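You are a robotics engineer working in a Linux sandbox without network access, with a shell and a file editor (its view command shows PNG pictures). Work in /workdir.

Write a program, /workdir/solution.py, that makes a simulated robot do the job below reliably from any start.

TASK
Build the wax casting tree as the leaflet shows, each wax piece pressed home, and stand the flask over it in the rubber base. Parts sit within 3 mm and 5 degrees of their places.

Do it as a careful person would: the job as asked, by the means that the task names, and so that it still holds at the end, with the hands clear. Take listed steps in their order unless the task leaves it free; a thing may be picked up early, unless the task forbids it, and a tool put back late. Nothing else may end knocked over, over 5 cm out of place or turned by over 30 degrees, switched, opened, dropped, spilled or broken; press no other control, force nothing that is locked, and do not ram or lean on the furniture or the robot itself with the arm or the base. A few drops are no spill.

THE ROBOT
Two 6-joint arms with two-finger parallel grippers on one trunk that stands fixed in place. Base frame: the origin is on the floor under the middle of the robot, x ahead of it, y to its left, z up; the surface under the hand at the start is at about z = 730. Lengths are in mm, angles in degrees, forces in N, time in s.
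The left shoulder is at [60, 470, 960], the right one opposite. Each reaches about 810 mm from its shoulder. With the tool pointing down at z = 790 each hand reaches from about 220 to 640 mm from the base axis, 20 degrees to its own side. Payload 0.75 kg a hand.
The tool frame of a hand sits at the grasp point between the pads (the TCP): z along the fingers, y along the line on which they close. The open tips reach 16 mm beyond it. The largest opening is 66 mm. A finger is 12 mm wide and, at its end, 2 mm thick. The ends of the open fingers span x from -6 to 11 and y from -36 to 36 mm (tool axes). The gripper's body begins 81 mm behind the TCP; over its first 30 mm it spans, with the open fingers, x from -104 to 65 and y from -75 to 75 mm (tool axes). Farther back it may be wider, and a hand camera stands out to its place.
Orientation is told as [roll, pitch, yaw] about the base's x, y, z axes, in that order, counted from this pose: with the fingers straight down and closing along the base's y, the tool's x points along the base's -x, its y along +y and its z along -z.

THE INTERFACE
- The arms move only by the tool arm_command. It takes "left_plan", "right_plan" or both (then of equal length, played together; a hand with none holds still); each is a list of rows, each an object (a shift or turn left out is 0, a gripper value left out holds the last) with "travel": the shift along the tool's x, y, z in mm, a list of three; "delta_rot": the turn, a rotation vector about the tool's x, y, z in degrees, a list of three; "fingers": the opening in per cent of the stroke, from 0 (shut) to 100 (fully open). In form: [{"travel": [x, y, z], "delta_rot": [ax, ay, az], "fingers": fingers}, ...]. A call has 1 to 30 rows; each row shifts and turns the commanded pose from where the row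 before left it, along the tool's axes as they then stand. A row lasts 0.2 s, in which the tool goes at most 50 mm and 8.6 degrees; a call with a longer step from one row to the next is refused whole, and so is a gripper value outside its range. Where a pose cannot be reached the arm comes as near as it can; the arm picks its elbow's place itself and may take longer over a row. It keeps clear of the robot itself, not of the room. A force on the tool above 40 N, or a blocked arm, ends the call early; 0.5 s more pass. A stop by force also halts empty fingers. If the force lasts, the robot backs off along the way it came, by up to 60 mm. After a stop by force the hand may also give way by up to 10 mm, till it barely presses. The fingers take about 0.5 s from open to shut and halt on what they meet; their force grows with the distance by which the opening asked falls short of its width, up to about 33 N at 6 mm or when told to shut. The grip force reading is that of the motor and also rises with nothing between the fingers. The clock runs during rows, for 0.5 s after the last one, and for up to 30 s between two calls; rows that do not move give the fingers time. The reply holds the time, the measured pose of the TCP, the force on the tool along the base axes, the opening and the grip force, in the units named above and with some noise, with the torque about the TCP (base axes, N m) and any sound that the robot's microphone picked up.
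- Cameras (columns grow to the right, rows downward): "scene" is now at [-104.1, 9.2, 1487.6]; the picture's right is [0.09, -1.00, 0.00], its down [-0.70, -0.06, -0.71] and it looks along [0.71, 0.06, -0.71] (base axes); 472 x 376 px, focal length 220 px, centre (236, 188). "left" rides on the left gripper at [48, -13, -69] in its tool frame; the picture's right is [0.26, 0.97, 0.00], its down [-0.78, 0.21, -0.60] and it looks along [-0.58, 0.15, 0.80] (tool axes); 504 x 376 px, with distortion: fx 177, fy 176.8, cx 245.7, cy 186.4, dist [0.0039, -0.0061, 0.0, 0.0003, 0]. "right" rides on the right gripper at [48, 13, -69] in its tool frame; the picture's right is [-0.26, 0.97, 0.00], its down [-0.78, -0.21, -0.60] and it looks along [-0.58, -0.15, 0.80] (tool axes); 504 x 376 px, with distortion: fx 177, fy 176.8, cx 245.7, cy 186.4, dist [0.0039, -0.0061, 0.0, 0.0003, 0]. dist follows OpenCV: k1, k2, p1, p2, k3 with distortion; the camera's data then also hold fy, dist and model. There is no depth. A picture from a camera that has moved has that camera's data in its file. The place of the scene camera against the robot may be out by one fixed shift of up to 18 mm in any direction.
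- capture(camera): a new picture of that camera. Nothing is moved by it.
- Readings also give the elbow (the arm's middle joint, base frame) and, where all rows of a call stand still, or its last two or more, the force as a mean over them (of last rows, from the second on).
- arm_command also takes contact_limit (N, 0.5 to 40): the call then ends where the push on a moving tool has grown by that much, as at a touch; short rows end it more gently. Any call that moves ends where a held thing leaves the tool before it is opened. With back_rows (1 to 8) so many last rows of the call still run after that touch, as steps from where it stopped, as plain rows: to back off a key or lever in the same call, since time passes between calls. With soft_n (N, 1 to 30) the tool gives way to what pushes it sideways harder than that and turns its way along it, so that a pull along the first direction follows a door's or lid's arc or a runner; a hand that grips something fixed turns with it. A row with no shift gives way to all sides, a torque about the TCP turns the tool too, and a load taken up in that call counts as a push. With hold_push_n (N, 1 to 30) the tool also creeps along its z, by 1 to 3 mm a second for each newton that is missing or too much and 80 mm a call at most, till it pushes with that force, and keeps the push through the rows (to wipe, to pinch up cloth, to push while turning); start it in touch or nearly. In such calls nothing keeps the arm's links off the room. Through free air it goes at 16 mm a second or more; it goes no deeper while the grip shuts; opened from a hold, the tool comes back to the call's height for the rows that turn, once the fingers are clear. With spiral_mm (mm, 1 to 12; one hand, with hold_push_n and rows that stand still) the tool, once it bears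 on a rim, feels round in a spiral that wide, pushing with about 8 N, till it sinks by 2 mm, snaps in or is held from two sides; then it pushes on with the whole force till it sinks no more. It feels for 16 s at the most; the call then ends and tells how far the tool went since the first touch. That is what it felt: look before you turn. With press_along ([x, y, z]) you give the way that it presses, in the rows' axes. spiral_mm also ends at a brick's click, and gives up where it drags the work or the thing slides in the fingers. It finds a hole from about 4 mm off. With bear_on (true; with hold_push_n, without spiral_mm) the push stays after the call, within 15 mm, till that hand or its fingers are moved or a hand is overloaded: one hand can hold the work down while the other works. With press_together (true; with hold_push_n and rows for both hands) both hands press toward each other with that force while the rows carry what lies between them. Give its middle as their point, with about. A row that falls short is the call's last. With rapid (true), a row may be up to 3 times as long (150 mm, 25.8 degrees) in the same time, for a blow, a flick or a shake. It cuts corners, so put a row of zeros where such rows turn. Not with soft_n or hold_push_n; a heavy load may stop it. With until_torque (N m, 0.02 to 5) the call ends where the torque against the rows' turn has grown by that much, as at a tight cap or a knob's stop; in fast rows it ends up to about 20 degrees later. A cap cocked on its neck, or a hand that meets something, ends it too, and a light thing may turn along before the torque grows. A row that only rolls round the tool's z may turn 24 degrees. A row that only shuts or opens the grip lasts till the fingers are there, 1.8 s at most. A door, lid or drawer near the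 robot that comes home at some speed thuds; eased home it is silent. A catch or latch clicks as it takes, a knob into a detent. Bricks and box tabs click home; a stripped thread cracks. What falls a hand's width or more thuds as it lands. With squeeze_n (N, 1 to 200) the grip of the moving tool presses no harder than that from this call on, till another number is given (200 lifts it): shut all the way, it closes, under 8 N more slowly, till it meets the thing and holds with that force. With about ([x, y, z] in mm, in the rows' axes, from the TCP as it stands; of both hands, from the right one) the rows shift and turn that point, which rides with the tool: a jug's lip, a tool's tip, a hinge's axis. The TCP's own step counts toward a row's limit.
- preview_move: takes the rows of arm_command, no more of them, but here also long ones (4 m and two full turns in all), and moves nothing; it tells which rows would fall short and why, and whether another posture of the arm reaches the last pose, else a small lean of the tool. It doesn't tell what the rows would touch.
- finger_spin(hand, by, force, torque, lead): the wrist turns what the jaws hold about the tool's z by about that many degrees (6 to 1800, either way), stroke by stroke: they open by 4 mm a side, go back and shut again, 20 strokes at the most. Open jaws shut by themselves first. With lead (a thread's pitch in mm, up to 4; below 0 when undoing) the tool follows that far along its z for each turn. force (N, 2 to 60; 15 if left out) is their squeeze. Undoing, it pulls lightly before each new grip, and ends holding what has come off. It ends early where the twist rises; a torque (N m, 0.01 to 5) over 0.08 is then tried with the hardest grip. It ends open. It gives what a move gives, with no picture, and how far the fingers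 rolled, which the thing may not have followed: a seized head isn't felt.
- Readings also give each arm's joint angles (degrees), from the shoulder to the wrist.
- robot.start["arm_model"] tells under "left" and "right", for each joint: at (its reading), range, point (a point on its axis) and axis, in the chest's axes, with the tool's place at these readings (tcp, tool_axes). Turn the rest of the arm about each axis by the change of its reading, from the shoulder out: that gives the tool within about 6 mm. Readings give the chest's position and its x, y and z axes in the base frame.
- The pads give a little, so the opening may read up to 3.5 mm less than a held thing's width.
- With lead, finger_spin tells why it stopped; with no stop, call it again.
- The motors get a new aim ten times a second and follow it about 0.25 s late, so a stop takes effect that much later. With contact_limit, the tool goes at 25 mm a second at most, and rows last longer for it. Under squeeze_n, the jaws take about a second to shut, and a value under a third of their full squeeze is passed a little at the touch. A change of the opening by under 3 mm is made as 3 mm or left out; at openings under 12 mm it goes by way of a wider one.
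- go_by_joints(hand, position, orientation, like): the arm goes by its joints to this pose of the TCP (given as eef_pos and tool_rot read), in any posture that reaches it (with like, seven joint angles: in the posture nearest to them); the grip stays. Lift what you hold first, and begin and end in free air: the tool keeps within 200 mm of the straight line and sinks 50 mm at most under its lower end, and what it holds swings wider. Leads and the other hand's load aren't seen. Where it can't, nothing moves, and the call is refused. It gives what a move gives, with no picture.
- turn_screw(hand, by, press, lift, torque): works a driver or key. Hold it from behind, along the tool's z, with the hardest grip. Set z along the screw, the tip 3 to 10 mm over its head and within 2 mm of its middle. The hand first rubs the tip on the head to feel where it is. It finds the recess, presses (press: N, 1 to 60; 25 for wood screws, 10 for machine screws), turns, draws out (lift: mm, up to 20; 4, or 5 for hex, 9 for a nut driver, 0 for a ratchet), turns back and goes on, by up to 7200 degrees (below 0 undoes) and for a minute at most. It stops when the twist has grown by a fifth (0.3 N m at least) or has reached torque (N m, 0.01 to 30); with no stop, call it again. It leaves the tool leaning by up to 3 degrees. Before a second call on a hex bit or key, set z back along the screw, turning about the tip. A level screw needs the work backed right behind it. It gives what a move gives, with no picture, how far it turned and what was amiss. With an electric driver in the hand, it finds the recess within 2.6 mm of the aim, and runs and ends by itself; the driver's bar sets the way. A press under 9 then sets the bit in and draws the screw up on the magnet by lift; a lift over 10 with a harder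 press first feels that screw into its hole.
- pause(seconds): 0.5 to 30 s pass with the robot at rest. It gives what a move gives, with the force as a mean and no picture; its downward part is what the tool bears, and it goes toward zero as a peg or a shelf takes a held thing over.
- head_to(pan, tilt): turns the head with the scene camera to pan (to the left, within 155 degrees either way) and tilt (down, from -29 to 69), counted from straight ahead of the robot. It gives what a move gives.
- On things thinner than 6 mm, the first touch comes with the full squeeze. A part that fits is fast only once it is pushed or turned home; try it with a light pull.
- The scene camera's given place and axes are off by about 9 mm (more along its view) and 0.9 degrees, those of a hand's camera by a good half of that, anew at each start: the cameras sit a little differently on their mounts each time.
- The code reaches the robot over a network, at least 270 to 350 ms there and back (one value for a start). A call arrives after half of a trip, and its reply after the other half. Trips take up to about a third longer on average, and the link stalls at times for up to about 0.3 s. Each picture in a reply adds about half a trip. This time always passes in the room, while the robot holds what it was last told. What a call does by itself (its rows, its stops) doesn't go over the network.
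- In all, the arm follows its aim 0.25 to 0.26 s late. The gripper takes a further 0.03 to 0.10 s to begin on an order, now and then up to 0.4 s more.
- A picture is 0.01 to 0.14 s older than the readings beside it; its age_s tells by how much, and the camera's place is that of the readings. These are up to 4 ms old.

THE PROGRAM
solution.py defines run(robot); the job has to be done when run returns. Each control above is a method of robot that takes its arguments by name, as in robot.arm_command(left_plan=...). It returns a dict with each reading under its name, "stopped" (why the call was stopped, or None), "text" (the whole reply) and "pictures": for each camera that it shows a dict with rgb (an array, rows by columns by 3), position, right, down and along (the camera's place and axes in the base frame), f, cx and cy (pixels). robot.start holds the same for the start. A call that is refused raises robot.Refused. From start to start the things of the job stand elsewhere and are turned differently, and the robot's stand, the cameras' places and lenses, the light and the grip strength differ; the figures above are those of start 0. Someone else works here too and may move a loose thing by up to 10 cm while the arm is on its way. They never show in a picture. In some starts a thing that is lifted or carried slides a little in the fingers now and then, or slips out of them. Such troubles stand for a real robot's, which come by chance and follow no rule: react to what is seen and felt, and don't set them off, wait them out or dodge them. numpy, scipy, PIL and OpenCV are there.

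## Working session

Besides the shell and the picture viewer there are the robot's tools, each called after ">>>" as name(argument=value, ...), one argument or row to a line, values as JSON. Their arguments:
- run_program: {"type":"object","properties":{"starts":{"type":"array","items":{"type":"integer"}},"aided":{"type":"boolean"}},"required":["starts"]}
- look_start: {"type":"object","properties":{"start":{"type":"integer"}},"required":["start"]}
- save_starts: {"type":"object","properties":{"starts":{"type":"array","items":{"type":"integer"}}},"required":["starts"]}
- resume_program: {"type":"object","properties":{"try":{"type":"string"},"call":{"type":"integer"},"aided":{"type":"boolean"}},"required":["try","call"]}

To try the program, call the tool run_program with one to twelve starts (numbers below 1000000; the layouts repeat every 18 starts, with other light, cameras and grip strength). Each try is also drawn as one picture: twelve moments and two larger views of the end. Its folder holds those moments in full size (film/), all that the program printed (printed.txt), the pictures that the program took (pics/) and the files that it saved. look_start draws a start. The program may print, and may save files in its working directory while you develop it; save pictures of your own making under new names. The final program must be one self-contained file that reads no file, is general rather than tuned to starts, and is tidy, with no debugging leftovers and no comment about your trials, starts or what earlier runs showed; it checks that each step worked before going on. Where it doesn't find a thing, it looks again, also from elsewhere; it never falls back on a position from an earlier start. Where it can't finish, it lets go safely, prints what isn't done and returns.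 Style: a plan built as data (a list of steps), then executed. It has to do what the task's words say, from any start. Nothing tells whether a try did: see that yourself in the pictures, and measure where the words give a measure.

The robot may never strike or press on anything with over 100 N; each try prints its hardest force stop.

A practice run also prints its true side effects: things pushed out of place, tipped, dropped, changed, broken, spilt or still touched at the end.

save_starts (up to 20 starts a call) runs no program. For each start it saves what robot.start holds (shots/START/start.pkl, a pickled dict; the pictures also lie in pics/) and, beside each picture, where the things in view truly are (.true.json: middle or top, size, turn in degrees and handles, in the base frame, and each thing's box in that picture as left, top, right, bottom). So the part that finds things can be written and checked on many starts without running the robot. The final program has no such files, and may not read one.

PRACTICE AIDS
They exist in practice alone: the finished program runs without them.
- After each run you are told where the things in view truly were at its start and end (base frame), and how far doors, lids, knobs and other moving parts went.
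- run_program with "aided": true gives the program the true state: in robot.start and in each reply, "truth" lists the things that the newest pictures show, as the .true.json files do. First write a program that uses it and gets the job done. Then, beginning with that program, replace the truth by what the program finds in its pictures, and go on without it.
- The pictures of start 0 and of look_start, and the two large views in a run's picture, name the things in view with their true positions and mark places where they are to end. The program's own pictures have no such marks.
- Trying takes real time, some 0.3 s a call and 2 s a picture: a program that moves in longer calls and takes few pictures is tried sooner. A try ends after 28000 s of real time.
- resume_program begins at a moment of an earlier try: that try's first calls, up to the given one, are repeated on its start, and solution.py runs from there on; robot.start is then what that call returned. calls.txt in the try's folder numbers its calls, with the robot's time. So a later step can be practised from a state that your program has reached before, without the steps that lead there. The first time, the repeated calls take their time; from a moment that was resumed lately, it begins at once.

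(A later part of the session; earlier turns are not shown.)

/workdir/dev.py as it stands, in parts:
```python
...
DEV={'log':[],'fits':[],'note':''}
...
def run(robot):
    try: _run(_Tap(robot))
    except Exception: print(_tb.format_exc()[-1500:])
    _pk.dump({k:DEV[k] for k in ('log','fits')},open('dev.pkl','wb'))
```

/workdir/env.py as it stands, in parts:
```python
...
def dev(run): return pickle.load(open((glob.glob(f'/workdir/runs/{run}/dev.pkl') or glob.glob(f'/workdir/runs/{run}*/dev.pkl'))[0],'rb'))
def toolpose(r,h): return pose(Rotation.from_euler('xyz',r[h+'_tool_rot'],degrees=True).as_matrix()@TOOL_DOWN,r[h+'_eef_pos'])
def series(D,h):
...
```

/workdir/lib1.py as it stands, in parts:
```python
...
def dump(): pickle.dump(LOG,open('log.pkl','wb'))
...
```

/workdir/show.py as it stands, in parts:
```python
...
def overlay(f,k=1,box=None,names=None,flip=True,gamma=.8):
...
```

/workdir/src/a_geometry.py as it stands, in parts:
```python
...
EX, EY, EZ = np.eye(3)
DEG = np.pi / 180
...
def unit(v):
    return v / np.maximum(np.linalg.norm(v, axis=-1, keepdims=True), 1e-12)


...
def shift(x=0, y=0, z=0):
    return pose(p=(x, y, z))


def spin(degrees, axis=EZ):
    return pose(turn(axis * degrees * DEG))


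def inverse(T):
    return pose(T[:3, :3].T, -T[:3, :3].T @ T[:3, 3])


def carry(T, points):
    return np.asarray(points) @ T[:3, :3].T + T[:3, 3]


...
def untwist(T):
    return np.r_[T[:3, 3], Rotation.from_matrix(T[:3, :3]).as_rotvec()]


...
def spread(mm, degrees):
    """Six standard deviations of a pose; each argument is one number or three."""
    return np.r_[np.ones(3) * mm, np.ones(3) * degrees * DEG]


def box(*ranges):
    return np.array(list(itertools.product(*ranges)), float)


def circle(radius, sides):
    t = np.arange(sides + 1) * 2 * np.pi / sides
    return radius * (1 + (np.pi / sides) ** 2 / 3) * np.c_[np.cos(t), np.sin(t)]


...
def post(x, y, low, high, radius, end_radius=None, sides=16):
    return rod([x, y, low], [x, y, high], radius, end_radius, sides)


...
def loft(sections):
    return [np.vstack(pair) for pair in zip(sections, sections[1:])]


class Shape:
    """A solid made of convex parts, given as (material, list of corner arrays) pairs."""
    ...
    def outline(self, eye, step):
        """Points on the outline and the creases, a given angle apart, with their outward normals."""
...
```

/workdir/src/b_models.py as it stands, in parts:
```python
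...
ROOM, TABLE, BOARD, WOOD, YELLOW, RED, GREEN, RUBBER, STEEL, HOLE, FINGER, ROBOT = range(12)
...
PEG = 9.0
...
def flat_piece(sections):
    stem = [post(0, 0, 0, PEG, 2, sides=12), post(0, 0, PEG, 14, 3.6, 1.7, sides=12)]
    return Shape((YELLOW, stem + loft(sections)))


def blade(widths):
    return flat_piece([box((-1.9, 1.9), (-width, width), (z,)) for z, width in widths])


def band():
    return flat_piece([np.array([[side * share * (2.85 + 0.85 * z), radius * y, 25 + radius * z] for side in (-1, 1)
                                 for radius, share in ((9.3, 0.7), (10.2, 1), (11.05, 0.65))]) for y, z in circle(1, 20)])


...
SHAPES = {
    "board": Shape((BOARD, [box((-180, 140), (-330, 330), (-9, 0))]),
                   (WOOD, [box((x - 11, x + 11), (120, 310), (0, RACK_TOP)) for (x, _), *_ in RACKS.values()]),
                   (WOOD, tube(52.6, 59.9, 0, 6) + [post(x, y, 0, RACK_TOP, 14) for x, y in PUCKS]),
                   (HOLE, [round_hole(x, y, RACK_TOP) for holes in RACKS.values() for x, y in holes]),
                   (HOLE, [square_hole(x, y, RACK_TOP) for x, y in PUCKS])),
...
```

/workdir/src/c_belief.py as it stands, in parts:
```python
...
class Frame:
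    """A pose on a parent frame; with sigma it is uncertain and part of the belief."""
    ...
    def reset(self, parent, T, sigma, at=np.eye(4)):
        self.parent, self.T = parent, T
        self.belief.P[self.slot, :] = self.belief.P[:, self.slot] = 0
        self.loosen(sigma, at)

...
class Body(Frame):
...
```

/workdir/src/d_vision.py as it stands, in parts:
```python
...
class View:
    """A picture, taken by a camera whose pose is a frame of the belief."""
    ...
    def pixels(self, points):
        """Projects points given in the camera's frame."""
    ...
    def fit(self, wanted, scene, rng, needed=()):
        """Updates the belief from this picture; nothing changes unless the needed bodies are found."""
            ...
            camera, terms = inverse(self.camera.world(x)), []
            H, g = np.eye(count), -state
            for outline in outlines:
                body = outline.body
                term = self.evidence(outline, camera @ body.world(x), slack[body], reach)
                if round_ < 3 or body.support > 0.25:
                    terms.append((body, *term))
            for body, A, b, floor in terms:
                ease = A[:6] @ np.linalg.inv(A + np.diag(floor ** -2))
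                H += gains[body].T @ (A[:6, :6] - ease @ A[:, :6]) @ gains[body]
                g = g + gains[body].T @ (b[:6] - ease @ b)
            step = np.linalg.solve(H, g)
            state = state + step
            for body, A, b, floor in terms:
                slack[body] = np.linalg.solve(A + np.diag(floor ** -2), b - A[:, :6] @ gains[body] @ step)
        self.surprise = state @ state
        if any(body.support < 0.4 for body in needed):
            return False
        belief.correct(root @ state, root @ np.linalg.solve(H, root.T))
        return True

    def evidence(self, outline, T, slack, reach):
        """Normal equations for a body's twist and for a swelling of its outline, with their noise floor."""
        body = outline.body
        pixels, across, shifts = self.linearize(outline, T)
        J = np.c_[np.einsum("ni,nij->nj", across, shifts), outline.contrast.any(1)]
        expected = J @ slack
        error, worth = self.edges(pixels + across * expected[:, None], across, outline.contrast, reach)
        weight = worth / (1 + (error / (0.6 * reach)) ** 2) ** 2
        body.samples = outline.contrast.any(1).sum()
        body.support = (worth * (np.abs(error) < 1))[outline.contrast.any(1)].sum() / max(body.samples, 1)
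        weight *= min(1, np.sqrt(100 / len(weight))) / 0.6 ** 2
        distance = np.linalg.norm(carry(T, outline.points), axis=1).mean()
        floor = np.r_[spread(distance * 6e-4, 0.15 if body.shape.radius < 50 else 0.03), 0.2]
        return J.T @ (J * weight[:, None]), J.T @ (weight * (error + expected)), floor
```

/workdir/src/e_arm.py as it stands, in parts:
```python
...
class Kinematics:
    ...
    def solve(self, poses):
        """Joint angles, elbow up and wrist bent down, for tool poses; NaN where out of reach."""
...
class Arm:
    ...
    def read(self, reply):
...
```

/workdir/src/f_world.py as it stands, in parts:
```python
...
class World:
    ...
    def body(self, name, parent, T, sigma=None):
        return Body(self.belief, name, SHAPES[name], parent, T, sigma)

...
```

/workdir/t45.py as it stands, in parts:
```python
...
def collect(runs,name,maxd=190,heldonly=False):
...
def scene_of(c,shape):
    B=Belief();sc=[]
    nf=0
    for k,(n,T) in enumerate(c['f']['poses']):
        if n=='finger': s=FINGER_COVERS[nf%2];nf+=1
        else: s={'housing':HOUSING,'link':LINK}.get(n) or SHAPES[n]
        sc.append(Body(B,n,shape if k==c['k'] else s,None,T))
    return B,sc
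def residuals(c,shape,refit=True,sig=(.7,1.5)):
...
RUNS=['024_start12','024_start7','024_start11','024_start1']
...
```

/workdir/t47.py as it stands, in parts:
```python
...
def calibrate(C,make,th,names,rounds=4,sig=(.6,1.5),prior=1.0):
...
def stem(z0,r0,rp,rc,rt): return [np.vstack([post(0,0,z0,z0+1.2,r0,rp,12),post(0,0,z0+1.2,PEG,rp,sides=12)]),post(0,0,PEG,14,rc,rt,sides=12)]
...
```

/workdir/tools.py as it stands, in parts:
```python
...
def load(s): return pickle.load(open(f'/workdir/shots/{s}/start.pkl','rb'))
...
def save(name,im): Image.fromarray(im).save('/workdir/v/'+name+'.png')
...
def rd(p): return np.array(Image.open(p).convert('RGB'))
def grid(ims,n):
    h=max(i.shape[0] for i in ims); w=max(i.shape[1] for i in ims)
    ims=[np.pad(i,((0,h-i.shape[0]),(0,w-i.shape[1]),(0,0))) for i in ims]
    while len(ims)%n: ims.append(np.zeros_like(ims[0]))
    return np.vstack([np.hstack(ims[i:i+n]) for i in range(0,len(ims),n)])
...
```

```bash
cd /workdir; for r in 024_start1 024_start7 024_start11; do echo "#### $r"; grep -v confirm runs/$r/trace.txt | cut -c1-260 | tail -n +9 | head -60; done
```

```text
#### 024_start1
[26 83s] PICK right red at [-125.5 -111.6    1.9] tilt 35 askew 0 to [ 0.  0. 13.]  cpu 20
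[37 105s]  shut: off [ 0.1  0.7  0.3 -0.4  0.2  0.2] gap 12.0 F [-2. -3.  1.]
[39 108s]   study [(39, 1, 4)] sup 0.74/323 at [-111.9  123.4   13.8   -8.1   26.    28. ] sd [0.46 0.22 0.34] slip [ 0.7  0.1  0.9 -0.1 -0.4 -2.6]
[39 108s]  held: gap 11.9 slip [ 0.7  0.1  0.9 -0.1 -0.4 -2.6] F [-1. -0.  1.]
[41 114s]   study [(41, 1, 8)] sup 0.67/332 at [-0.7  0.9 31.8 -0.2 -1.5 -0.8] sd [0.28 0.17 0.26] slip [ 0.2  0.2 -0.4 -0.6 -2.4 -3.5]
[43 125s]   observer True [-117.   47.   50.] own [ 17. -95. 116.]
[45 125s]   study [(44, 1, 21), (45, 1, 2)] sup 0.68/321 at [-1.6  0.1 32.4 -1.7  1.  -0.9] sd [0.15 0.15 0.12] slip [ 1.   0.3  0.3 -1.2  0.4 -3.7]
[48 130s]   study [(47, 1, 8), (48, 1, 6)] sup 0.63/316 at [-0.6  2.  15.4  0.4  0.3  0.1] sd [0.13 0.13 0.11] slip [ 0.9  0.2  0.2 -1.   0.5 -3.6]
[51 138s]   lower True (-0.6 2.0|15.4|3) (0.5 -0.3|12.8|3) (0.0 0.5|10.6|3) (0.5 -0.3|7.0|4)
[55 146s]   push True 4~: (0.3 -0.5|0.6|6) 8: (0.6 -0.8|0.3|11) 12: (0.8 -0.9|0.1|15) 16: (0.9 -0.7|-0.6|19) ['snap']
[59 153s]  released red at [ 0.   0.   0.1  0.3 -0.1  0.6] sup 0.67/349 base [ 0.1 -0.  -0.1 -0.1  0.2  0.8]
[59 153s] STASH
[59 153s] === step 3 bring the cups within reach cpu 28
[59 153s] STASH
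[59 153s] === step 4 press the rings into the red cups cpu 28
[59 153s] PICK left ring at [-110.   290.     4.8] tilt 42 askew 0 to [  0.  -27.   20.2]  cpu 28
[71 193s]  shut: off [ 0.2  0.4  0.5 -0.8 -0.4  0.4] gap 6.6 F [ 2. -0.  5.]
[73 196s]   study [(73, 1, 8)] sup 0.82/67 at [-101.5  315.6   -2.4   -3.5   -1.2   -2.4] sd [1.13 0.83 1.57] slip [ 1.1  0.3  0.8  0.2 -1.9 -0.1]
[73 196s]  held: gap 6.6 slip [ 1.1  0.3  0.8  0.2 -1.9 -0.1] F [-2.  0.  2.]
[75 204s]   study [(75, 1, 35)] sup 0.75/83 at [-5.4  0.9 26.7 -2.7 -0.1 -1.4] sd [0.23 0.69 0.45] slip [ 0.8  0.   0.2  0.4 -5.4 -1.6]
[75 204s]   observer False [ -50. -352.  280.] own [-21.  94.  91.]
[76 204s]   study [(76, 1, 4)] sup 0.81/81 at [-5.1  0.6 27.  -2.7 -0.8 -2.5] sd [0.19 0.59 0.38] slip [ 0.8 -0.2  0.2  0.9 -5.4 -2.7]
[78 213s]   study [(78, 1, 4)] sup 0.72/78 at [ 1.   1.9 12.8  0.4 -0.3 -0.5] sd [0.17 0.58 0.4 ] slip [ 0.6 -0.2  0.3  1.  -5.6 -3.1]
[89 232s]   lower True (1.0 1.9|12.8|2) (1.5 0.6|11.0|2) (1.3 0.3|11.8|2) (1.1 0.3|11.6|2) (0.1 -0.2|11.4|3) (0.7 -1.0|9.6|3) (0.9 -0.9|11.4|2) (1.4 -0.8|12.6|1) (0.8 0.2|11.9|-0) (0.9 0.9|9.7|1) (0.6 0.5|9.6|2) (0.1 0.3|9.1|2)
[98 257s]   push False 4~: (0.4 -1.4|7.7|9) 4~: (1.0 -3.7|7.0|11) 5~: (1.7 -6.8|6.4|11) 6~: (1.7 -11.1|4.3|10) 6~: (0.9 -15.7|1.7|9) 10: (0.2 -17.9|0.1|12) 14: (-1.5 -19.9|-2.5|12) 18: (-4.3 -22.4|-6.5|11) 22: (-4.0 -22.9|-7.7|12) []
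[100 259s]   TROUBLE the ring is not where it was
[100 259s]   study [(100, 0, 5), (100, 0, 14), (100, 0, 10)] sup 0.36/80 at [ -3.6 -23.8  -8.4  -3.1  -0.2  -0.9] sd [ 1.9  10.03  6.81] slip [ 0.6 -0.2  0.3  1.  -5.6 -3.1]
[108 294s]  inspect ring [-120.  210.    7.] True [-120.7  190.6    4.4   10.3   34.6   19.3] world [318.9 107.3 758.5] sup 0.63/86
[108 294s] PICK left ring at [-110.  240.    5.] tilt 42 askew 0 to [  0.  -27.   20.2]  cpu 54
[118 321s]  shut: off [ 0.4  0.3  0.8 -0.   0.1  0.3] gap 6.6 F [ 5. -3. -0.]
[120 324s]   study [(120, 1, 6)] sup 0.87/64 at [-105.2  266.3   -4.7   -3.5   -0.5   -1.5] sd [1.49 1.   0.72] slip [ 0.8  0.2  0.2 -0.2 -2.5 -0.4]
[120 324s]  held: gap 6.6 slip [ 0.8  0.2  0.2 -0.2 -2.5 -0.4] F [ 4. -2. -2.]
[122 332s]   study [(122, 1, 13)] sup 0.77/80 at [-2.8  1.  26.9 -1.3 -0.8 -1.4] sd [0.21 0.66 0.45] slip [ 0.1  0.   0.5  0.6 -4.7 -1.8]
[124 348s]   observer True [-122.  -71.   52.] own [-20.  93.  91.]
[126 348s]   study [(125, 1, 20), (126, 1, 9)] sup 0.76/81 at [-3.7  3.9 25.6  2.9 -0.4 -2.3] sd [0.14 0.19 0.11] slip [-0.1 -0.2  0.4  0.3 -0.5 -2.8]
[129 355s]   study [(128, 1, 7), (129, 1, 3)] sup 0.74/86 at [ 0.9 -1.  19.3  0.3 -0.4 -0.4] sd [0.12 0.18 0.11] slip [ 0.3 -0.2  0.6  0.3 -0.1 -3.2]
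[133 366s]   lower True (0.9 -1.0|19.3|-2) (0.3 1.5|16.2|-3) (-0.6 1.0|13.1|-2) (-1.4 1.4|10.5|-2) (-1.2 1.1|8.5|-1)
[134 369s]   push True 4~: (-1.3 1.1|0.0|8) ['snap']
[138 376s]  released ring at [-0.1  0.  -0.1 -0.2  0.1  0.9] sup 0.77/104 base [-0.6  0.9 -0.  -0.   0.1 -0.3]
[138 376s] STASH
[138 376s] PICK left ring at [-109.8  190.1    4.8] tilt 42 askew 25 to [27.   0.  20.2]  cpu 77
[146 402s]  shut: off [-0.2  0.  -0.1  0.3  0.1  0.1] gap 6.6 F [-1.  4. -0.]
[148 405s]   study [(148, 1, 7)] sup 0.72/76 at [-133.5  187.1   -1.5   -2.5   -2.9   24.4] sd [0.63 0.88 0.5 ] slip [ 0.7 -0.   0.8  1.6 -2.2 -1.1]
[148 405s]  held: gap 6.6 slip [ 0.7 -0.   0.8  1.6 -2.2 -1.1] F [-0. -1.  2.]
[150 414s]   study [(150, 1, 12)] sup 0.83/77 at [-2.7 -1.7 29.5 -4.3  0.  -1.1] sd [0.2  0.62 0.42] slip [-0.3  0.1  1.6  1.6 -7.  -2.5]
[151 420s]   observer True [-150.  -47.   91.] own [-19.  91.  92.]
[153 420s]   study [(152, 1, 17), (153, 1, 13)] sup 0.72/82 at [-3.8  1.5 29.4 -0.8  0.6 -2.1] sd [0.14 0.19 0.12] slip [-1.4 -0.1  2.4  1.2 -3.6 -3.5]
[156 428s]   study [(155, 1, 3), (156, 1, 7)] sup 0.79/81 at [-0.2  0.1 15.1  0.2 -0.2 -0.7] sd [0.12 0.18 0.12] slip [-1.5 -0.3  2.5  1.3 -3.7 -4.1]
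[162 441s]   lower True (-0.2 0.1|15.1|3) (-0.0 -0.9|14.5|2) (0.3 -0.8|13.2|2) (1.9 -0.2|10.3|3) (1.9 -0.7|13.2|1) (1.2 -0.2|12.1|-0) (-0.2 1.2|8.8|1)
[165 448s]   push True 4~: (-0.4 1.3|1.3|7) 8: (0.1 0.9|1.4|11) 12: (0.4 1.1|0.3|17) ['snap']
[169 455s]  released ring at [-0.1 -0.  -0.1 -0.4  0.1  0.6] sup 0.86/110 base [-0.3  0.7 -0.1 -0.   0.2  0.1]
[169 455s] STASH
[169 455s] PICK left ring at [-120.7  191.2    4.4] tilt 42 askew 0 to [-27.    0.   20.2]  cpu 95
[171 461s]   TROUBLE the ring is not where it was
[180 496s]  inspect ring [-120.  190.    7.] True [-121.7  179.9    0.8  -41.4  -76.4  -43.9] world [296.7 112.1 742.1] sup 0.61/207
[180 496s] PICK left ring at [-110.   140.     4.9] tilt 42 askew 0 to [-27.    0.   20.2]  cpu 103
[189 524s]  shut: off [-0.5 -0.7  0.3 -0.   0.1 -0.1] gap 6.5 F [ 1. -2. -0.]
[191 526s]   study [(191, 1, 10)] sup 0.85/81 at [-81.5 137.1  -3.3  -4.7  -2.2   0.3] sd [0.4  0.69 0.44] slip [ 0.5  0.3  0.1  1.7 -4.2 -0.3]
[191 526s]  held: gap 6.5 slip [ 0.5  0.3  0.1  1.7 -4.2 -0.3] F [-2.  1.  0.]
[193 533s]   study [(193, 1, 15)] sup 0.79/82 at [-1.   1.7 30.  -2.  -0.8 -1.5] sd [0.21 0.63 0.43] slip [-0.7 -0.   0.1  2.5 -6.6 -1.9]
#### 024_start7
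[29 90s] STASH
[29 90s] PICK right red at [-174.8 -210.8   -2.8] tilt 35 askew 0 to [ 0.  0. 13.]  cpu 21
[40 122s]  shut: off [ 0.5  0.5 -0.4  0.5  0.7 -0.4] gap 12.9 F [-1.  0. -1.]
[42 125s]   study [(42, 1, 5)] sup 0.81/434 at [-170.1 -219.4   14.4    1.1    0.4  -79.2] sd [0.69 0.64 0.46] slip [-0.8 -0.  -0.4 -1.  -3.8  0.1]
[42 125s]  held: gap 12.9 slip [-0.8 -0.  -0.4 -1.  -3.8  0.1] F [-1. -2. -1.]
[44 134s]   study [(44, 1, 11)] sup 0.74/440 at [-1.7 -0.1 27.5 -0.7  0.4 -0.1] sd [0.18 0.17 0.18] slip [-1.3  0.  -0.3 -0.9 -4.   0. ]
[45 140s]   observer True [  8. 154.  74.] own [-60. -44. 104.]
[47 140s]   study [(46, 1, 2), (47, 1, 10)] sup 0.73/449 at [-2.  -0.4 26.3 -0.7  0.4  0.1] sd [0.13 0.13 0.12] slip [-1.2  0.1 -0.5 -0.9 -4.1  0.2]
[50 145s]   study [(49, 1, 1), (50, 1, 7)] sup 0.69/447 at [-1.5  0.9 10.  -0.4  0.5 -0.1] sd [0.11 0.12 0.11] slip [-1.2  0.1 -0.3 -0.9 -4.  -0. ]
[51 149s]   lower True (-1.5 0.9|10.0|4) (-1.1 -0.8|8.7|2)
[55 158s]   push True 4~: (-1.4 -2.2|0.7|8) 8: (-0.7 -1.6|0.7|12) 12: (-0.7 -1.7|0.7|14) 16: (-0.6 -1.6|-0.4|20) ['snap']
[59 165s]  released red at [-0.1 -0.1  0.1 -0.  -0.2 -0.3] sup 0.62/474 base [-0.1  0.  -0.  -0.  -0.  -0.7]
[59 165s] STASH
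[59 165s] === step 3 bring the cups within reach cpu 31
[59 165s] STASH
[71 186s]  shut: off [-1.4  0.4 -0.4 -0.   0.2 -0.1] gap 12.3 F [-3. -2.  2.]
[76 198s] === step 4 press the rings into the red cups cpu 34
[76 198s] PICK left ring at [-110.1  290.     4.7] tilt 57 askew 0 to [  0.  -27.   20.2]  cpu 34
[85 220s]  shut: off [-0.1  0.2  0.5  0.4 -1.2 -0.1] gap 6.6 F [-4. -1. -0.]
[87 223s]   study [(87, 1, 9)] sup 0.74/73 at [ 32.1 335.8  -2.1   3.    0.3 -29.8] sd [0.93 1.07 0.67] slip [ 0.4  0.3  0.5 -0.7 -3.4 -0.2]
[87 223s]  held: gap 6.6 slip [ 0.4  0.3  0.5 -0.7 -3.4 -0.2] F [ 2.  0. -0.]
[90 238s]   study [(90, 1, 11)] sup 0.95/84 at [ 1.  -1.4 28.7 -6.4 -1.8 -1.8] sd [0.2  0.55 0.28] slip [  0.7   0.1   0.    0.7 -10.2  -1.6]
[91 245s]   observer True [-102.  -57.  112.] own [-15.  94.  74.]
[93 245s]   study [(92, 1, 14), (93, 1, 6)] sup 0.84/81 at [ 0.7  2.3 28.8 -2.5 -1.5 -2. ] sd [0.13 0.18 0.12] slip [-0.7 -0.2  0.4  0.4 -6.4 -1.9]
[96 252s]   study [(95, 1, 2), (96, 1, 2)] sup 0.93/65 at [ 1.2  2.7 11.5  0.4 -0.5 -0.4] sd [0.12 0.17 0.12] slip [-0.8 -0.2  0.5  0.7 -6.8 -2.1]
[107 271s]   lower True (1.2 2.7|11.5|4) (-2.7 -1.3|10.5|5) (-2.9 -1.5|11.6|4) (-0.9 -1.6|14.1|4) (-0.4 -1.3|14.0|0) (-1.0 0.5|10.0|-2) (0.8 1.3|10.3|0) (0.9 0.8|9.9|1) (0.4 0.9|9.4|1) (0.3 -0.2|11.0|4) (-0.3 -0.4|9.7|5) (-1.0 -0.3|8.9|1)
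[112 281s]   push True 4~: (-0.9 -0.2|1.0|5) 8: (-0.7 -0.6|1.0|11) 12: (-0.7 -0.9|0.9|10) 16: (-0.6 -1.0|0.7|10) 20: (-0.8 -0.7|-0.1|9) ['snap']
[116 288s]  released ring at [-0.1  0.1 -0.3 -0.3 -0.  -0.4] sup 0.86/100 base [ 0.8 -0.   0.  -0.1  0.  26.9]
[116 288s] STASH
[116 288s] PICK left ring at [-110.1  240.     4.8] tilt 52 askew 0 to [27.   0.  20.2]  cpu 50
[125 311s]  shut: off [ 0.1 -0.1 -0.3  0.2 -0.4 -0.3] gap 6.6 F [-7.  1.  1.]
[127 314s]   study [(127, 1, 6)] sup 0.85/73 at [-18.  261.   -2.5  -3.9  -0.2 -26.9] sd [0.76 0.74 0.48] slip [ 1.8  0.2  0.3  0.9 -3.   0.1]
[127 314s]  held: gap 6.6 slip [ 1.8  0.2  0.3  0.9 -3.   0.1] F [ 7. -1. -1.]
[129 322s]   study [(129, 1, 11)] sup 0.95/81 at [ 0.7 -0.2 29.2 -1.8 -1.9 -2. ] sd [0.18 0.6  0.3 ] slip [ 2.6 -0.1 -0.1  2.3 -4.9 -1.6]
[130 328s]   observer True [-112.  -50.   91.] own [-15.  93.  82.]
[132 328s]   study [(131, 1, 18), (132, 1, 8)] sup 0.84/76 at [ 0.4  3.5 30.1  2.4 -1.4 -2.6] sd [0.12 0.17 0.11] slip [ 1.3 -0.3  0.8  1.9 -0.8 -2.2]
[135 333s]   study [(134, 1, 5), (135, 1, 6)] sup 0.95/80 at [-0.3  2.8 12.3  1.2  0.  -0.5] sd [0.11 0.17 0.1 ] slip [ 1.5 -0.3  0.7  1.7 -0.1 -2.8]
[136 338s]   lower True (-0.3 2.8|12.3|3) (-0.2 1.4|9.1|5)
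[139 345s]   push True 4~: (-0.0 1.6|1.6|5) 8: (0.2 1.1|1.1|14) 12: (0.3 0.8|-0.0|18) ['snap']
[143 352s]  released ring at [ 0.   0.1 -0.3 -0.4  0.  -0.9] sup 0.75/103 base [ 0.5  0.4  0.  -0.1  0.  27.1]
[143 352s] STASH
[143 352s] PICK left ring at [-110.2  189.9    4.9] tilt 47 askew 0 to [-27.    0.   20.2]  cpu 64
[152 374s]  shut: off [ 0.1  0.2  0.2 -0.1 -0.3  0.2] gap 6.6 F [-8.  2.  4.]
[154 377s]   study [(154, 1, 8)] sup 0.73/80 at [ 14.1 215.7  -1.7  -5.4   2.1 -26. ] sd [0.59 0.74 0.43] slip [ 0.7 -0.   0.  -1.1 -4.9  0.3]
[154 377s]  held: gap 6.6 slip [ 0.7 -0.   0.  -1.1 -4.9  0.3] F [ 4. -1. -0.]
[157 390s]   study [(157, 1, 14)] sup 0.89/83 at [ 0.1  3.9 26.3  1.8 -0.6 -1.4] sd [0.19 0.58 0.33] slip [ 1.  -0.2 -0.2 -0.7 -3.9 -0.9]
[159 401s]   observer True [-91. -78.  82.] own [-15.  90.  91.]
[161 401s]   study [(160, 1, 6), (161, 1, 4)] sup 0.89/83 at [ 0.3  4.7 27.9  3.7 -0.7 -2.5] sd [0.12 0.19 0.11] slip [ 0.6 -0.3  0.2 -0.6 -1.7 -2.1]
[164 407s]   study [(163, 1, 6), (164, 1, 7)] sup 0.82/86 at [ 0.3  3.  12.8  1.8  0.4  0.2] sd [0.11 0.18 0.1 ] slip [ 0.8 -0.3  0.1 -0.8 -0.5 -1.8]
[168 417s]   lower True (0.3 3.0|12.8|-6) (0.7 0.3|13.7|-2) (0.3 0.5|10.9|-1) (0.3 -0.1|10.7|0) (-0.1 0.3|8.7|1)
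[171 424s]   push True 4~: (-1.3 1.2|0.8|7) 8: (-1.4 1.1|0.6|12) 12: (-1.2 0.6|-0.3|15) ['snap']
[175 430s]  released ring at [-0.1  0.2 -0.3 -0.6  0.1  0.5] sup 0.77/106 base [ 0.1  0.5 -0.  -0.1  0.  25.5]
[175 430s] STASH
[175 430s] PICK left ring at [-110.1  139.9    5.1] tilt 42 askew 0 to [ 0.  27.  20.2]  cpu 78
[184 452s]  shut: off [-0.4 -0.7  0.6  0.   0.1 -0.2] gap 6.6 F [-5.  2. -0.]
[186 455s]   study [(186, 1, 7)] sup 0.86/78 at [-39.7 142.7  -0.9  -4.1  -0.7 -25.7] sd [0.43 0.67 0.44] slip [ 0.6  0.1  0.4  1.2 -3.4 -0.7]
[186 455s]  held: gap 6.6 slip [ 0.6  0.1  0.4  1.2 -3.4 -0.7] F [-3.  2.  0.]
[188 462s]   study [(188, 1, 7)] sup 0.77/80 at [ 1.   2.7 31.   0.5 -0.6 -1. ] sd [0.19 0.61 0.42] slip [ 0.9  0.   0.2  1.7 -3.4 -1.5]
[189 468s]   observer True [ -58. -103.   89.] own [-14.  87. 101.]
[191 468s]   study [(190, 1, 30), (191, 1, 7)] sup 0.69/79 at [ 0.8  5.5 32.6  5.6 -0.1 -1.4] sd [0.12 0.23 0.12] slip [ 0.3 -0.1  0.5  1.2  1.8 -1.8]
#### 024_start11
[24 79s] PICK right red at [ -44.6 -288.     0. ] tilt 35 askew 0 to [ 0.  0. 13.]  cpu 15
[32 99s]  shut: off [ 0.5 -0.1  0.2 -0.6  0.5  0.1] gap 12.5 F [-4.  1. -1.]
[34 102s]   study [(34, 1, 3)] sup 0.70/353 at [ -41.  -288.9   13.     0.9   -0.1  -37.2] sd [1.21 0.77 0.54] slip [ 0.  -0.  -0.2  0.3 -1.2 -0. ]
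[34 102s]  held: gap 12.5 slip [ 0.  -0.  -0.2  0.3 -1.2 -0. ] F [ 5. -1. -0.]
[36 108s]   study [(36, 1, 19)] sup 0.69/363 at [-2.1 -3.2 27.1  1.2  0.2 -0.2] sd [0.16 0.26 0.22] slip [-0.8  0.1 -0.7  0.1 -3.3 -0.4]
[37 116s]   observer True [-61. 124. 114.] own [ -9. -91. 105.]
[39 116s]   study [(38, 1, 14), (39, 1, 6)] sup 0.71/355 at [-2.2 -4.4 28.2 -1.3  0.2  0. ] sd [0.12 0.18 0.13] slip [-0.5  0.1  0.4  0.1 -0.8 -0.2]
[42 122s]   study [(41, 1, 4), (42, 1, 10)] sup 0.75/346 at [-1.6 -1.1 12.7 -0.8  0.4  0.1] sd [0.1  0.17 0.12] slip [-0.3  0.1  0.3  0.2 -0.5 -0.2]
[48 134s]   lower True (-1.6 -1.1|12.7|4) (0.9 -0.5|9.8|3) (0.3 -0.7|10.1|0) (1.1 1.1|10.1|3) (0.3 0.0|10.6|1) (1.0 0.2|9.4|2) (-0.9 -0.6|9.2|-0)
[52 143s]   push True 4~: (-1.2 -1.9|0.9|6) 8: (-0.8 -1.6|0.5|11) 12: (-0.3 -1.4|0.7|14) 16: (-0.2 -1.4|-0.7|19) ['snap']
[56 150s]  released red at [-0.   0.   0.1  0.2  0.1 -0.2] sup 0.72/368 base [ 0.2  0.1  0.  -0.  -0.   0.3]
[56 150s] STASH
[56 150s] === step 3 bring the cups within reach cpu 26
[56 150s] STASH
[56 150s] === step 4 press the rings into the red cups cpu 26
[56 150s] PICK left ring at [-110.   140.     4.6] tilt 42 askew 0 to [-110.  140.    5.] relay cpu 28
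[66 177s]  shut: off [ 0.6  0.4  0.2 -0.3  0.3 -0.2] gap 6.4 F [-2.  0. -0.]
[68 180s]   study [(68, 1, 9)] sup 0.77/78 at [ 0.3 -2.  23.1 -4.  -0.4 20.3] sd [0.19 0.64 0.45] slip [ 2.3  0.   0.6 -0.3 -4.3  0.1]
[68 180s]  held: gap 6.4 slip [ 2.3  0.   0.6 -0.3 -4.3  0.1] F [-3.  3. -0.]
[70 186s]   study [(70, 1, 9)] sup 0.74/73 at [-1.8  0.9 32.7 -0.6  0.5 -0.5] sd [0.19 0.64 0.47] slip [ 1.9  0.1  0.9 -0.8 -4.9 -0.5]
[71 193s]   observer True [  89. -121.  152.] own [-16.  88. 103.]
[73 193s]   study [(72, 1, 7), (73, 1, 7)] sup 0.70/74 at [-0.8  1.3 34.1 -0.2  0.3 -0.4] sd [0.14 0.27 0.16] slip [ 1.4  0.1  1.3 -0.7 -4.4 -0.3]
[76 200s]   study [(75, 1, 7), (76, 1, 12)] sup 0.70/74 at [-0.8  2.6 15.1  1.7  0.2  0.5] sd [0.13 0.3  0.15] slip [ 1.2  0.3  1.5 -0.7 -2.9  0.4]
[79 208s]   lower True (-0.8 2.6|15.1|4) (-1.7 0.2|12.8|4) (-0.7 -0.1|9.8|3) (-0.6 -0.3|9.0|6)
[80 212s]   push True 4~: (-1.4 -0.3|0.2|5) []
[84 219s]  released ring at [-0.3 -0.  -0.1  0.2 -0.6  0.2] sup 0.78/122 base [-0.  -0.1 -0.  -0.  -0.  -0.2]
[84 219s] STASH
[84 219s] PICK right ring at [-110.3  140.     4.9] tilt 22 askew -17 to [ 0.  27.  20.2]  cpu 48
[97 253s]  shut: off [-0.4 -0.2 -0.1  0.1  0.8  0.2] gap 6.4 F [ 7.  8. -0.]
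[99 256s]   study [(99, 1, 10)] sup 0.73/78 at [-109.9  113.2   -6.4    6.5   -3.5  -37.1] sd [0.28 0.82 0.83] slip [-2.5  0.3 -0.3 -0.3 -7.3 -0.9]
[99 256s]  held: gap 6.4 slip [-2.5  0.3 -0.3 -0.3 -7.3 -0.9] F [ 1.  2. -2.]
[101 264s]   study [(101, 1, 7)] sup 0.79/78 at [-1.6 -0.5 34.3  0.1  0.4 -0.4] sd [0.21 0.63 0.73] slip [-4.   0.3  0.9 -0.3 -7.5 -1.4]
[102 272s]   observer True [-16. 165.  66.] own [ -6. -68. 127.]
[104 272s]   study [(103, 1, 21), (104, 1, 3)] sup 0.77/75 at [-1.7  0.1 32.3  0.6  0.9 -0.8] sd [0.15 0.31 0.2 ] slip [-3.   0.2 -0.5  0.1 -8.  -1.7]
[107 278s]   study [(106, 1, 8), (107, 1, 2)] sup 0.77/71 at [-1.6  0.  14.  -0.   0.7 -0. ] sd [0.12 0.27 0.16] slip [-3.6  0.2 -0.2  0.3 -8.4 -1.8]
[110 284s]   lower True (-1.6 0.0|14.0|3) (-0.4 0.5|11.3|1) (-0.5 0.0|10.6|2) (-0.4 0.0|8.0|3)
[111 288s]   push True 4~: (-1.9 -2.2|0.5|8) ['snap']
[115 295s]  released ring at [ 0.1 -0.  -0.   0.1 -0.4  1.9] sup 0.83/107 base [-0.5 -0.1 -0.   0.   0.  -0.3]
[115 295s] STASH
[115 295s] PICK right ring at [-110.3  190.4    4.7] tilt 32 askew 0 to [27.   0.  20.2]  cpu 58
[126 323s]  shut: off [ 0.1 -0.2 -0.4  0.1  0.2 -0. ] gap 6.4 F [-7. -8. -0.]
[128 326s]   study [(128, 1, 9)] sup 0.72/81 at [-135.9  193.    -5.9    4.    -0.    -0.8] sd [0.56 0.72 0.63] slip [-0.4 -0.3 -1.  -0.1 -4.1  0.3]
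[128 326s]  held: gap 6.4 slip [-0.4 -0.3 -1.  -0.1 -4.1  0.3] F [ 4.  4. -1.]
[130 332s]   study [(130, 1, 5)] sup 0.73/81 at [-1.3  1.4 32.7  3.  -0.  -1. ] sd [0.17 0.67 0.57] slip [-1.4 -0.2 -1.  -0.4 -6.6 -0.6]
[131 340s]   observer True [-57. 121.  46.] own [ -8. -83. 111.]
[133 340s]   study [(132, 1, 23), (133, 1, 5)] sup 0.95/60 at [-0.7  0.5 35.4  4.   0.2 -1.3] sd [0.12 0.27 0.22] slip [-3.2 -0.   0.1  0.2 -7.4 -0.9]
[136 346s]   study [(135, 1, 15), (136, 1, 3)] sup 0.80/84 at [ 0.7  0.9 17.8 -1.9  0.2  0.6] sd [0.11 0.24 0.13] slip [-2.1 -0.1 -0.1  0.2 -5.1 -0.1]
[140 355s]   lower True (0.7 0.9|17.8|1) (0.5 0.6|17.2|4) (-0.3 -0.3|14.6|4) (0.0 -0.5|10.9|3) (-1.0 -0.1|8.7|3)
[142 360s]   push True 4~: (-1.8 -1.4|0.8|7) 8: (-1.1 -1.4|-0.5|12) ['snap']
[146 367s]  released ring at [-0.  -0.  -0.   0.3 -0.3  0.9] sup 0.83/103 base [-0.6 -0.2 -0.   0.   0.  -0.8]
[146 367s] STASH
[146 367s] PICK right ring at [-110.   240.     4.9] tilt 42 askew 0 to [-27.    0.   20.2]  cpu 66
[155 390s]  shut: off [ 0.8 -0.2 -0.2 -0.2  0.4 -0.3] gap 6.4 F [-3. -2. -0.]
[157 394s]   study [(157, 1, 13)] sup 0.64/95 at [-84.2 244.8  -9.6  10.6  -1.6   2.2] sd [0.72 0.83 0.69] slip [  2.1   0.   -1.8  -1.5 -10.6   0.4]
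[157 394s]  held: gap 6.4 slip [  2.1   0.   -1.8  -1.5 -10.6   0.4] F [ 6.  7. -2.]
[159 399s]   study [(159, 1, 6)] sup 0.71/70 at [-1.7  1.9 33.8  0.5 -0.   0. ] sd [0.17 1.12 0.9 ] slip [  2.3   0.1  -2.1  -1.8 -11.    0.2]
[160 407s]   observer True [-18. 145. 125.] own [ -8. -87. 109.]
[162 407s]   study [(161, 1, 11), (162, 1, 4)] sup 0.78/70 at [-1.4  0.8 36.8  1.7  0.4 -0.9] sd [0.12 0.33 0.14] slip [ -0.4   0.2  -0.7  -1.2 -12.2  -0.6]
[165 414s]   study [(164, 1, 5), (165, 1, 8)] sup 0.90/67 at [ 1.   2.2 17.6  0.6  0.1 -0.3] sd [0.1  0.28 0.14] slip [ -0.7   0.1  -0.8  -0.9 -12.3  -0.9]
[170 425s]   lower True (1.0 2.2|17.6|3) (-0.4 -0.8|15.7|-0) (0.3 -0.3|13.9|3) (0.4 1.1|12.9|3) (0.2 1.0|10.9|4) (-0.5 0.1|7.7|4)
```

```bash
cd /workdir; export OMP_NUM_THREADS=1 OPENBLAS_NUM_THREADS=1; cat > t50.py <<'E'
from t47 import *
def blade2(ws,zs):
    def make(th,top,*w):
        return Shape((YELLOW,stem(0.08,1.8,1.96,3.54,1.95)+loft([box((-th*min(1,.45+x/6),th*min(1,.45+x/6)),(-x,x),(z,)) for z,x in zip(list(zs)+[top],list(w)+[ws[-1]])])))
    return make
R=RUNS+['023_start12','024_start26','024_start32']
if __name__=='__main__':
  for name,prof in (('leaf',[(13, 1.3), (16, 3.1), (20, 6), (25, 7.7), (30, 7.3), (35, 5.6), (39, 3.1), (42.7, 0.4)]),('fan',[(13, 1.8), (18, 2.5), (24, 4.7), (30, 8.3), (35, 11.1), (38, 8.7), (40.4, 2.2)])):
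    C=collect(R,name,175);C.sort(key=lambda c:c['d']);print(name,len(C),np.array([c['d'] for c in C[:60:5]]).round())
    zs,ws=zip(*prof)
    calibrate(C[:70],blade2(ws,zs[:-1]),[1.9,zs[-1],*ws[:-1]],'th top '+' '.join('w%d'%z for z in zs[:-1]),sig=(.3,1))
    ims=[]
    for c in C[:24:4]:
        f=c['f'];p=carry(inverse(f['cam']),carry(c['T'],[0,0,25]));p=p[:2]/p[2]*177+[246,186]
        ims+=[overlay(f,4,np.r_[p-35,p+35].round(),names=())]
    save(name,grid(ims,3))
E
timeout 550 python3 t50.py
```

```text
Traceback (most recent call last):
  File "/workdir/t50.py", line 9, in <module>
    C=collect(R,name,175);C.sort(key=lambda c:c['d']);print(name,len(C),np.array([c['d'] for c in C[:60:5]]).round())
  File "/workdir/t45.py", line 7, in collect
    D=dev(run);seen=set()
  File "/workdir/env.py", line 5, in dev
    def dev(run): return pickle.load(open((glob.glob(f'/workdir/runs/{run}/dev.pkl') or glob.glob(f'/workdir/runs/{run}*/dev.pkl'))[0],'rb'))
                         ~~~~~~~~~~~^^^^^^^^^^^^^^^^^^^^^^^^^^^^^^^^^^^^^^^^^^^^^^^^^^^^^^^^^^^^^^^^^^^^^^^^^^^^^^^^^^^^^^^^^^^^^^^^^^^^^^^^^
EOFError: Ran out of input
```

```bash
cd /workdir; export OMP_NUM_THREADS=1 OPENBLAS_NUM_THREADS=1; ls -la runs/02[34]*/dev.pkl; sed -i "s/'023_start12',//" t50.py; timeout 550 python3 t50.py
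```

```text
-rw-r--r-- 1 agent agent 68334259 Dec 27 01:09 runs/023_start12/dev.pkl
-rw-r--r-- 1 agent agent 44453498 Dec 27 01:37 runs/024_start1/dev.pkl
-rw-r--r-- 1 agent agent 62706034 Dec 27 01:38 runs/024_start11/dev.pkl
-rw-r--r-- 1 agent agent 54512658 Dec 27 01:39 runs/024_start12/dev.pkl
-rw-r--r-- 1 agent agent 18564001 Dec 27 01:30 runs/024_start26/dev.pkl
-rw-r--r-- 1 agent agent 19085951 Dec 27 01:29 runs/024_start32/dev.pkl
-rw-r--r-- 1 agent agent 51507968 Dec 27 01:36 runs/024_start7/dev.pkl
leaf 378 [ 56.  68.  73.  77.  86.  87.  89.  95.  97. 101. 103. 105.]
9 views rms 0.345 swell 0.03 th=2.06(0.02) top=43.39(0.16) w13=1.96(0.19) w16=2.29(0.12) w20=5.68(0.10) w25=7.55(0.10) w30=7.55(0.11) w35=5.75(0.14) w39=2.89(0.09)Traceback (most recent call last):
  File "/workdir/t50.py", line 15, in <module>
    ims+=[overlay(f,4,np.r_[p-35,p+35].round(),names=())]
          ~~~~~~~^^^^^^^^^^^^^^^^^^^^^^^^^^^^^^^^^^^^^^^
  File "/workdir/show.py", line 10, in overlay
    cv2.putText(im,'%s %s %s'%(f['call'],f['note'],'' if f['ok'] else 'FAIL'),(4,14),0,.45,(255,255,255))
    ~~~~~~~~~~~^^^^^^^^^^^^^^^^^^^^^^^^^^^^^^^^^^^^^^^^^^^^^^^^^^^^^^^^^^^^^^^^^^^^^^^^^^^^^^^^^^^^^^^^^^
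cv2.error: OpenCV(4.12.0) :-1: error: (-5:Bad argument) in function 'putText'
> Overload resolution failed:
>  - Layout of the output array img is incompatible with cv::Mat
>  - Expected Ptr<cv::UMat> for argument 'img'
```

```bash
cd /workdir; export OMP_NUM_THREADS=1 OPENBLAS_NUM_THREADS=1; ls runs/024_start12 runs/024_start12/pics | head -40; ls runs/024_start12/pics | wc -l; du -sh runs; df -h . | tail -1
python3 - <<'E'
from env import *
D=dev('024_start12')
for i in (13,84,83):
    r=D['log'][i][2]
    for k,p in r.get('pictures',{}).items():
        fs=glob.glob('runs/024_start12/pics/*%03d*'%i);print(i,k,fs)
E
```

```text
runs/024_start12:
calls.txt
dev.pkl
film
film.png
pics
printed.txt
solution.py
st_11.pkl
st_27.pkl
st_58.pkl
trace.txt

runs/024_start12/pics:
000_left.json
000_left.png
000_right.json
000_right.png
000_scene.json
000_scene.png
002_scene.json
002_scene.png
006_scene.json
006_scene.png
009_left.json
009_left.png
011_left.json
011_left.png
015_right.json
015_right.png
019_scene.json
019_scene.png
022_right.json
022_right.png
026_right.json
026_right.png
030_right.json
030_right.png
034_right.json
034_right.png
184
1.2G	runs
/dev/vda        252G  2.8G   79G   4% /
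84 left []
83 right []
```

```bash
cd /workdir; export OMP_NUM_THREADS=1 OPENBLAS_NUM_THREADS=1; python3 - <<'E'
s=open('dev.py').read()
s=s.replace("""    _pk.dump({k:DEV[k] for k in ('log','fits')},open('dev.pkl','wb'))""","""    rgb=[];ids={}
    class P(_pk.Pickler):
        def persistent_id(s,o):
            if isinstance(o,np.ndarray) and o.dtype==np.uint8 and o.ndim==3:
                if id(o) not in ids: ids[id(o)]=len(rgb);rgb.append(o)
                return ids[id(o)]
    with open('dev.pkl','wb') as f: P(f).dump({k:DEV[k] for k in ('log','fits')})
    for i in range(0,len(rgb),60): np.savez('rgb_%d.npz'%(i//60),*rgb[i:i+60])""")
open('dev.py','w').write(s)
s=open('env.py').read()
a=s.index('def dev(run)');b=s.index('def toolpose')
s=s[:a]+'''def dev(run):
    path=(glob.glob(f'/workdir/runs/{run}/dev.pkl') or glob.glob(f'/workdir/runs/{run}*/dev.pkl'))[0];Z={};C={}
    class U(pickle.Unpickler):
        def persistent_load(s,i):
            if i not in C:
                if i//60 not in Z: Z[i//60]=np.load(path[:-7]+'rgb_%d.npz'%(i//60))
                C[i]=Z[i//60]['arr_%d'%(i%60)]
            return C[i]
    return U(open(path,'rb')).load()
'''+s[b:]
open('env.py','w').write(s)
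s=open('t50.py').read()
s=s.replace("C.sort(key=lambda c:c['d']);","C.sort(key=lambda c:c['d']);C=[c for c in C[:260] if (r:=residuals(c,SHAPES[name])) is not None and len(r['e'])>50 and (r['w']*(abs(r['epx'])<1)).mean()>.5];")
open('t50.py','w').write(s)
E
timeout 570 python3 t50.py
```

```text
leaf 49 [ 89.  98. 119. 125. 131. 139. 142. 144. 145. 146.]
49 views rms 0.344 swell 0.04 th=1.77(0.02) top=43.45(0.04) w13=0.93(0.05) w16=2.85(0.03) w20=6.16(0.03) w25=7.85(0.03) w30=7.51(0.03) w35=5.63(0.03) w39=3.19(0.03)
fan 5 [113.]
5 views rms 0.398 swell 0.01 th=1.94(0.05) top=40.54(0.11) w13=1.31(0.14) w18=2.27(0.08) w24=4.37(0.09) w30=7.79(0.10) w35=10.81(0.14) w38=9.13(0.15)
```

```bash
cd /workdir; python3 -c "
from tools import *
save('a',np.vstack([rd('v/leaf.png'),np.pad(rd('v/fan.png'),((0,0),(0,rd('v/leaf.png').shape[1]-rd('v/fan.png').shape[1]),(0,0)))]))"
```

```text
(no output)
```

View /workdir/v/a.png

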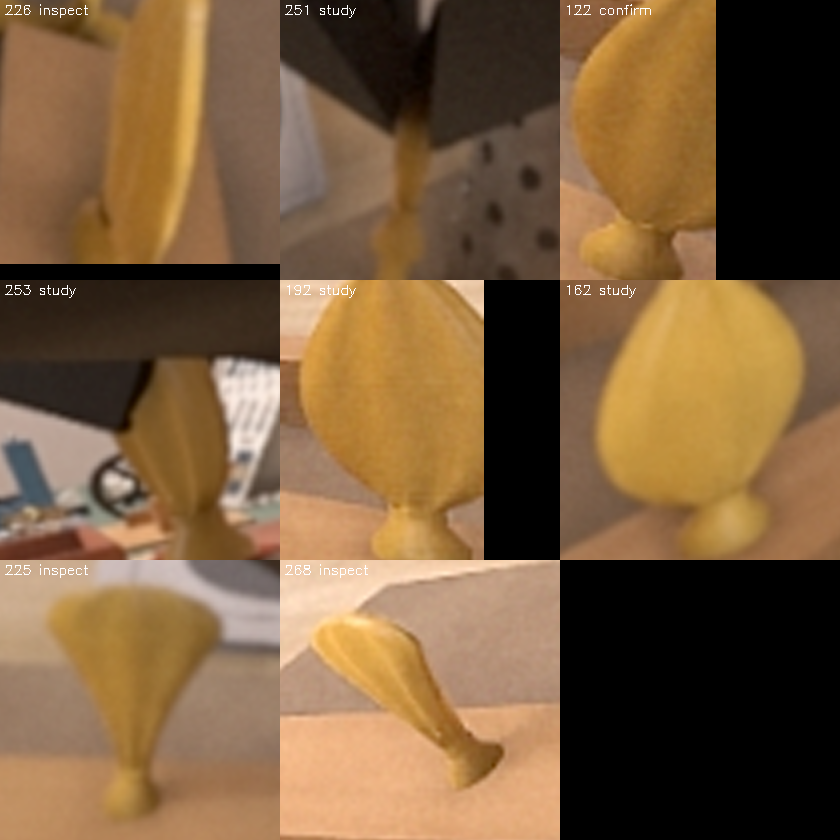

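```bash
cd /workdir; export OMP_NUM_THREADS=1 OPENBLAS_NUM_THREADS=1; cp -r src src_024; python3 - <<'E'
def sub(f,a,b):
    s=open(f).read();assert s.count(a)==1,(f,a,s.count(a));open(f,'w').write(s.replace(a,b))
f='src/b_models.py'
sub(f,"""    stem = [post(0, 0, 0, PEG, 2, sides=12), post(0, 0, PEG, 14, 3.6, 1.7, sides=12)]""","""    stem = [post(0, 0, 0.1, PEG, 1.85, 2, sides=12), post(0, 0, PEG, 14, 3.55, 1.95, sides=12)]""")
sub(f,"""    return flat_piece([box((-1.9, 1.9), (-width, width), (z,)) for z, width in widths])""",
"""    return flat_piece([box((-1, 1), (-1, 1), (1,)) * [min(1.85, 0.8 + 0.3 * width), width, z] for z, width in widths])""")
sub(f,"""    return flat_piece([np.array([[side * share * (2.85 + 0.85 * z), radius * y, 25 + radius * z] for side in (-1, 1)
                                 for radius, share in ((9.3, 0.7), (10.2, 1), (11.05, 0.65))]) for y, z in circle(1, 20)])""",
"""    section = [(side * share, radius) for side in (-1, 1) for share, radius in ((0.7, 9.3), (1, 10.1), (0.65, 10.9))]
    return flat_piece([np.array([[x * (3.07 + 0.66 * z), radius * y, 24.9 + radius * z] for x, radius in section])
                       for y, z in circle(1, 20)])""")
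sub(f,"[(13, 1.3), (16, 3.1), (20, 6), (25, 7.7), (30, 7.3), (35, 5.6), (39, 3.1), (42.7, 0.4)]","[(13, 1.1), (16, 2.9), (20, 6.1), (25, 7.8), (30, 7.5), (35, 5.6), (39, 3.2), (43.4, 0.4)]")
sub(f,"[(13, 1.8), (18, 2.5), (24, 4.7), (30, 8.3), (35, 11.1), (38, 8.7), (40.4, 2.2)]","[(13, 1.5), (18, 2.3), (24, 4.5), (30, 8), (35, 10.9), (38, 9), (40.5, 2.2)]")
f='src/d_vision.py'
sub(f,"ease = A[:6] @ np.linalg.inv(A + np.diag(floor ** -2))","ease = A[:6] @ np.linalg.inv(A + np.linalg.inv(floor))")
sub(f,"np.linalg.solve(A + np.diag(floor ** -2), b","np.linalg.solve(A + np.linalg.inv(floor), b")
sub(f,"""        distance = np.linalg.norm(carry(T, outline.points), axis=1).mean()
        floor = np.r_[spread(distance * 6e-4, 0.15 if body.shape.radius < 50 else 0.03), 0.2]
""","""        sight = carry(T, outline.points).mean(0) @ T[:3, :3]
        floor = np.diag(np.r_[spread(np.linalg.norm(sight) * 6e-4, 0.15 if body.shape.radius < 50 else 0.03), 0.2] ** 2)
        floor[:3, :3] += np.outer(sight, sight) / (np.linalg.eigvalsh(np.cov(pixels.T))[0] + 4) ** 2
""")
E
cat > t48.py <<'E'
from t47 import *
# own-camera-only estimate of the pivot of a held ring, starting from the observer's estimate
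C=collect(RUNS,'ring',150);held=[c for c in C if c['T'][2,3]>c['f']['poses'][0][1][2,3]+46 and c['f']['note']=='study']
calls={(c['run'],c['f']['call']) for c in held if abs(unit(carry(inverse(c['T']),c['f']['cam'][:3,3]))[0])>.55}
own=[c for c in held if (c['run'],c['f']['call']-1) in calls]
sh=SHAPES['ring']
for nm,sg,off in(('loose',spread((.3,2,2),(4,1,1)),0),('tight',spread((.3,1,1),(2,1,1)),0),('off10',spread((.3,1.5,1.5),(6,1,1)),10),('off-10',spread((.3,1.5,1.5),(6,1,1)),-10)):
    out=[]
    for c in own:
        s=np.sign(carry(inverse(c['T']),c['f']['cam'][:3,3])[1])
        B,sc=scene_of(c,sh);G=shift(z=31);b=Body(B,'ring',sh,None,c['T'],spread(1,1));b.reset(None,c['T']@G@spin(s*off,EX)@inverse(G),sg,G);sc[c['k']]=b
        v=View(c['pic'],Frame(B,None,c['f']['cam']));v.fit([b],sc,np.random.default_rng(0))
        x=untwist(inverse(c['T'])@b.T);out.append((s*x[1],x[2],s*x[3]/DEG,b.support))
    print(nm,np.array(out).T.round(1),np.sqrt(np.diag(B.P)).round(2)*[1,1,1,57,57,57],sep='\n')
E
python3 t48.py
```

```text
loose
[[-0.5 -0.5 -1.5 -0.8 -2.3]
 [ 0.1 -0.   0.3  0.2  0.2]
 [-0.5 -0.8 -2.1 -1.1 -4. ]
 [ 0.9  1.   0.9  0.9  0.9]]
[0.28 1.19 0.65 0.57 0.57 0.57]
tight
[[-0.3 -0.5 -0.9 -0.9 -2. ]
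 [ 0.2 -0.1  0.4  0.2  0.2]
 [-0.2 -0.7 -1.  -1.3 -3.5]
 [ 0.9  0.9  0.9  0.9  0.9]]
[0.22 0.85 0.44 0.57 0.57 0.57]
off10
[[-0.1 -0.5 -1.3 -1.4 -2.3]
 [ 0.2  0.   0.3  0.   0.1]
 [ 0.4 -0.5 -1.4 -2.  -3.7]
 [ 0.9  0.9  0.9  0.8  0.9]]
[0.25 1.06 0.57 0.57 0.57 0.57]
off-10
[[-0.8 -2.  -2.1 -1.6 -2.4]
 [ 0.  -0.4  0.1 -0.1  0.2]
 [-1.  -3.5 -3.5 -2.5 -4.1]
 [ 0.9  1.   1.   0.9  0.9]]
[0.25 1.06 0.58 0.57 0.57 0.57]
```

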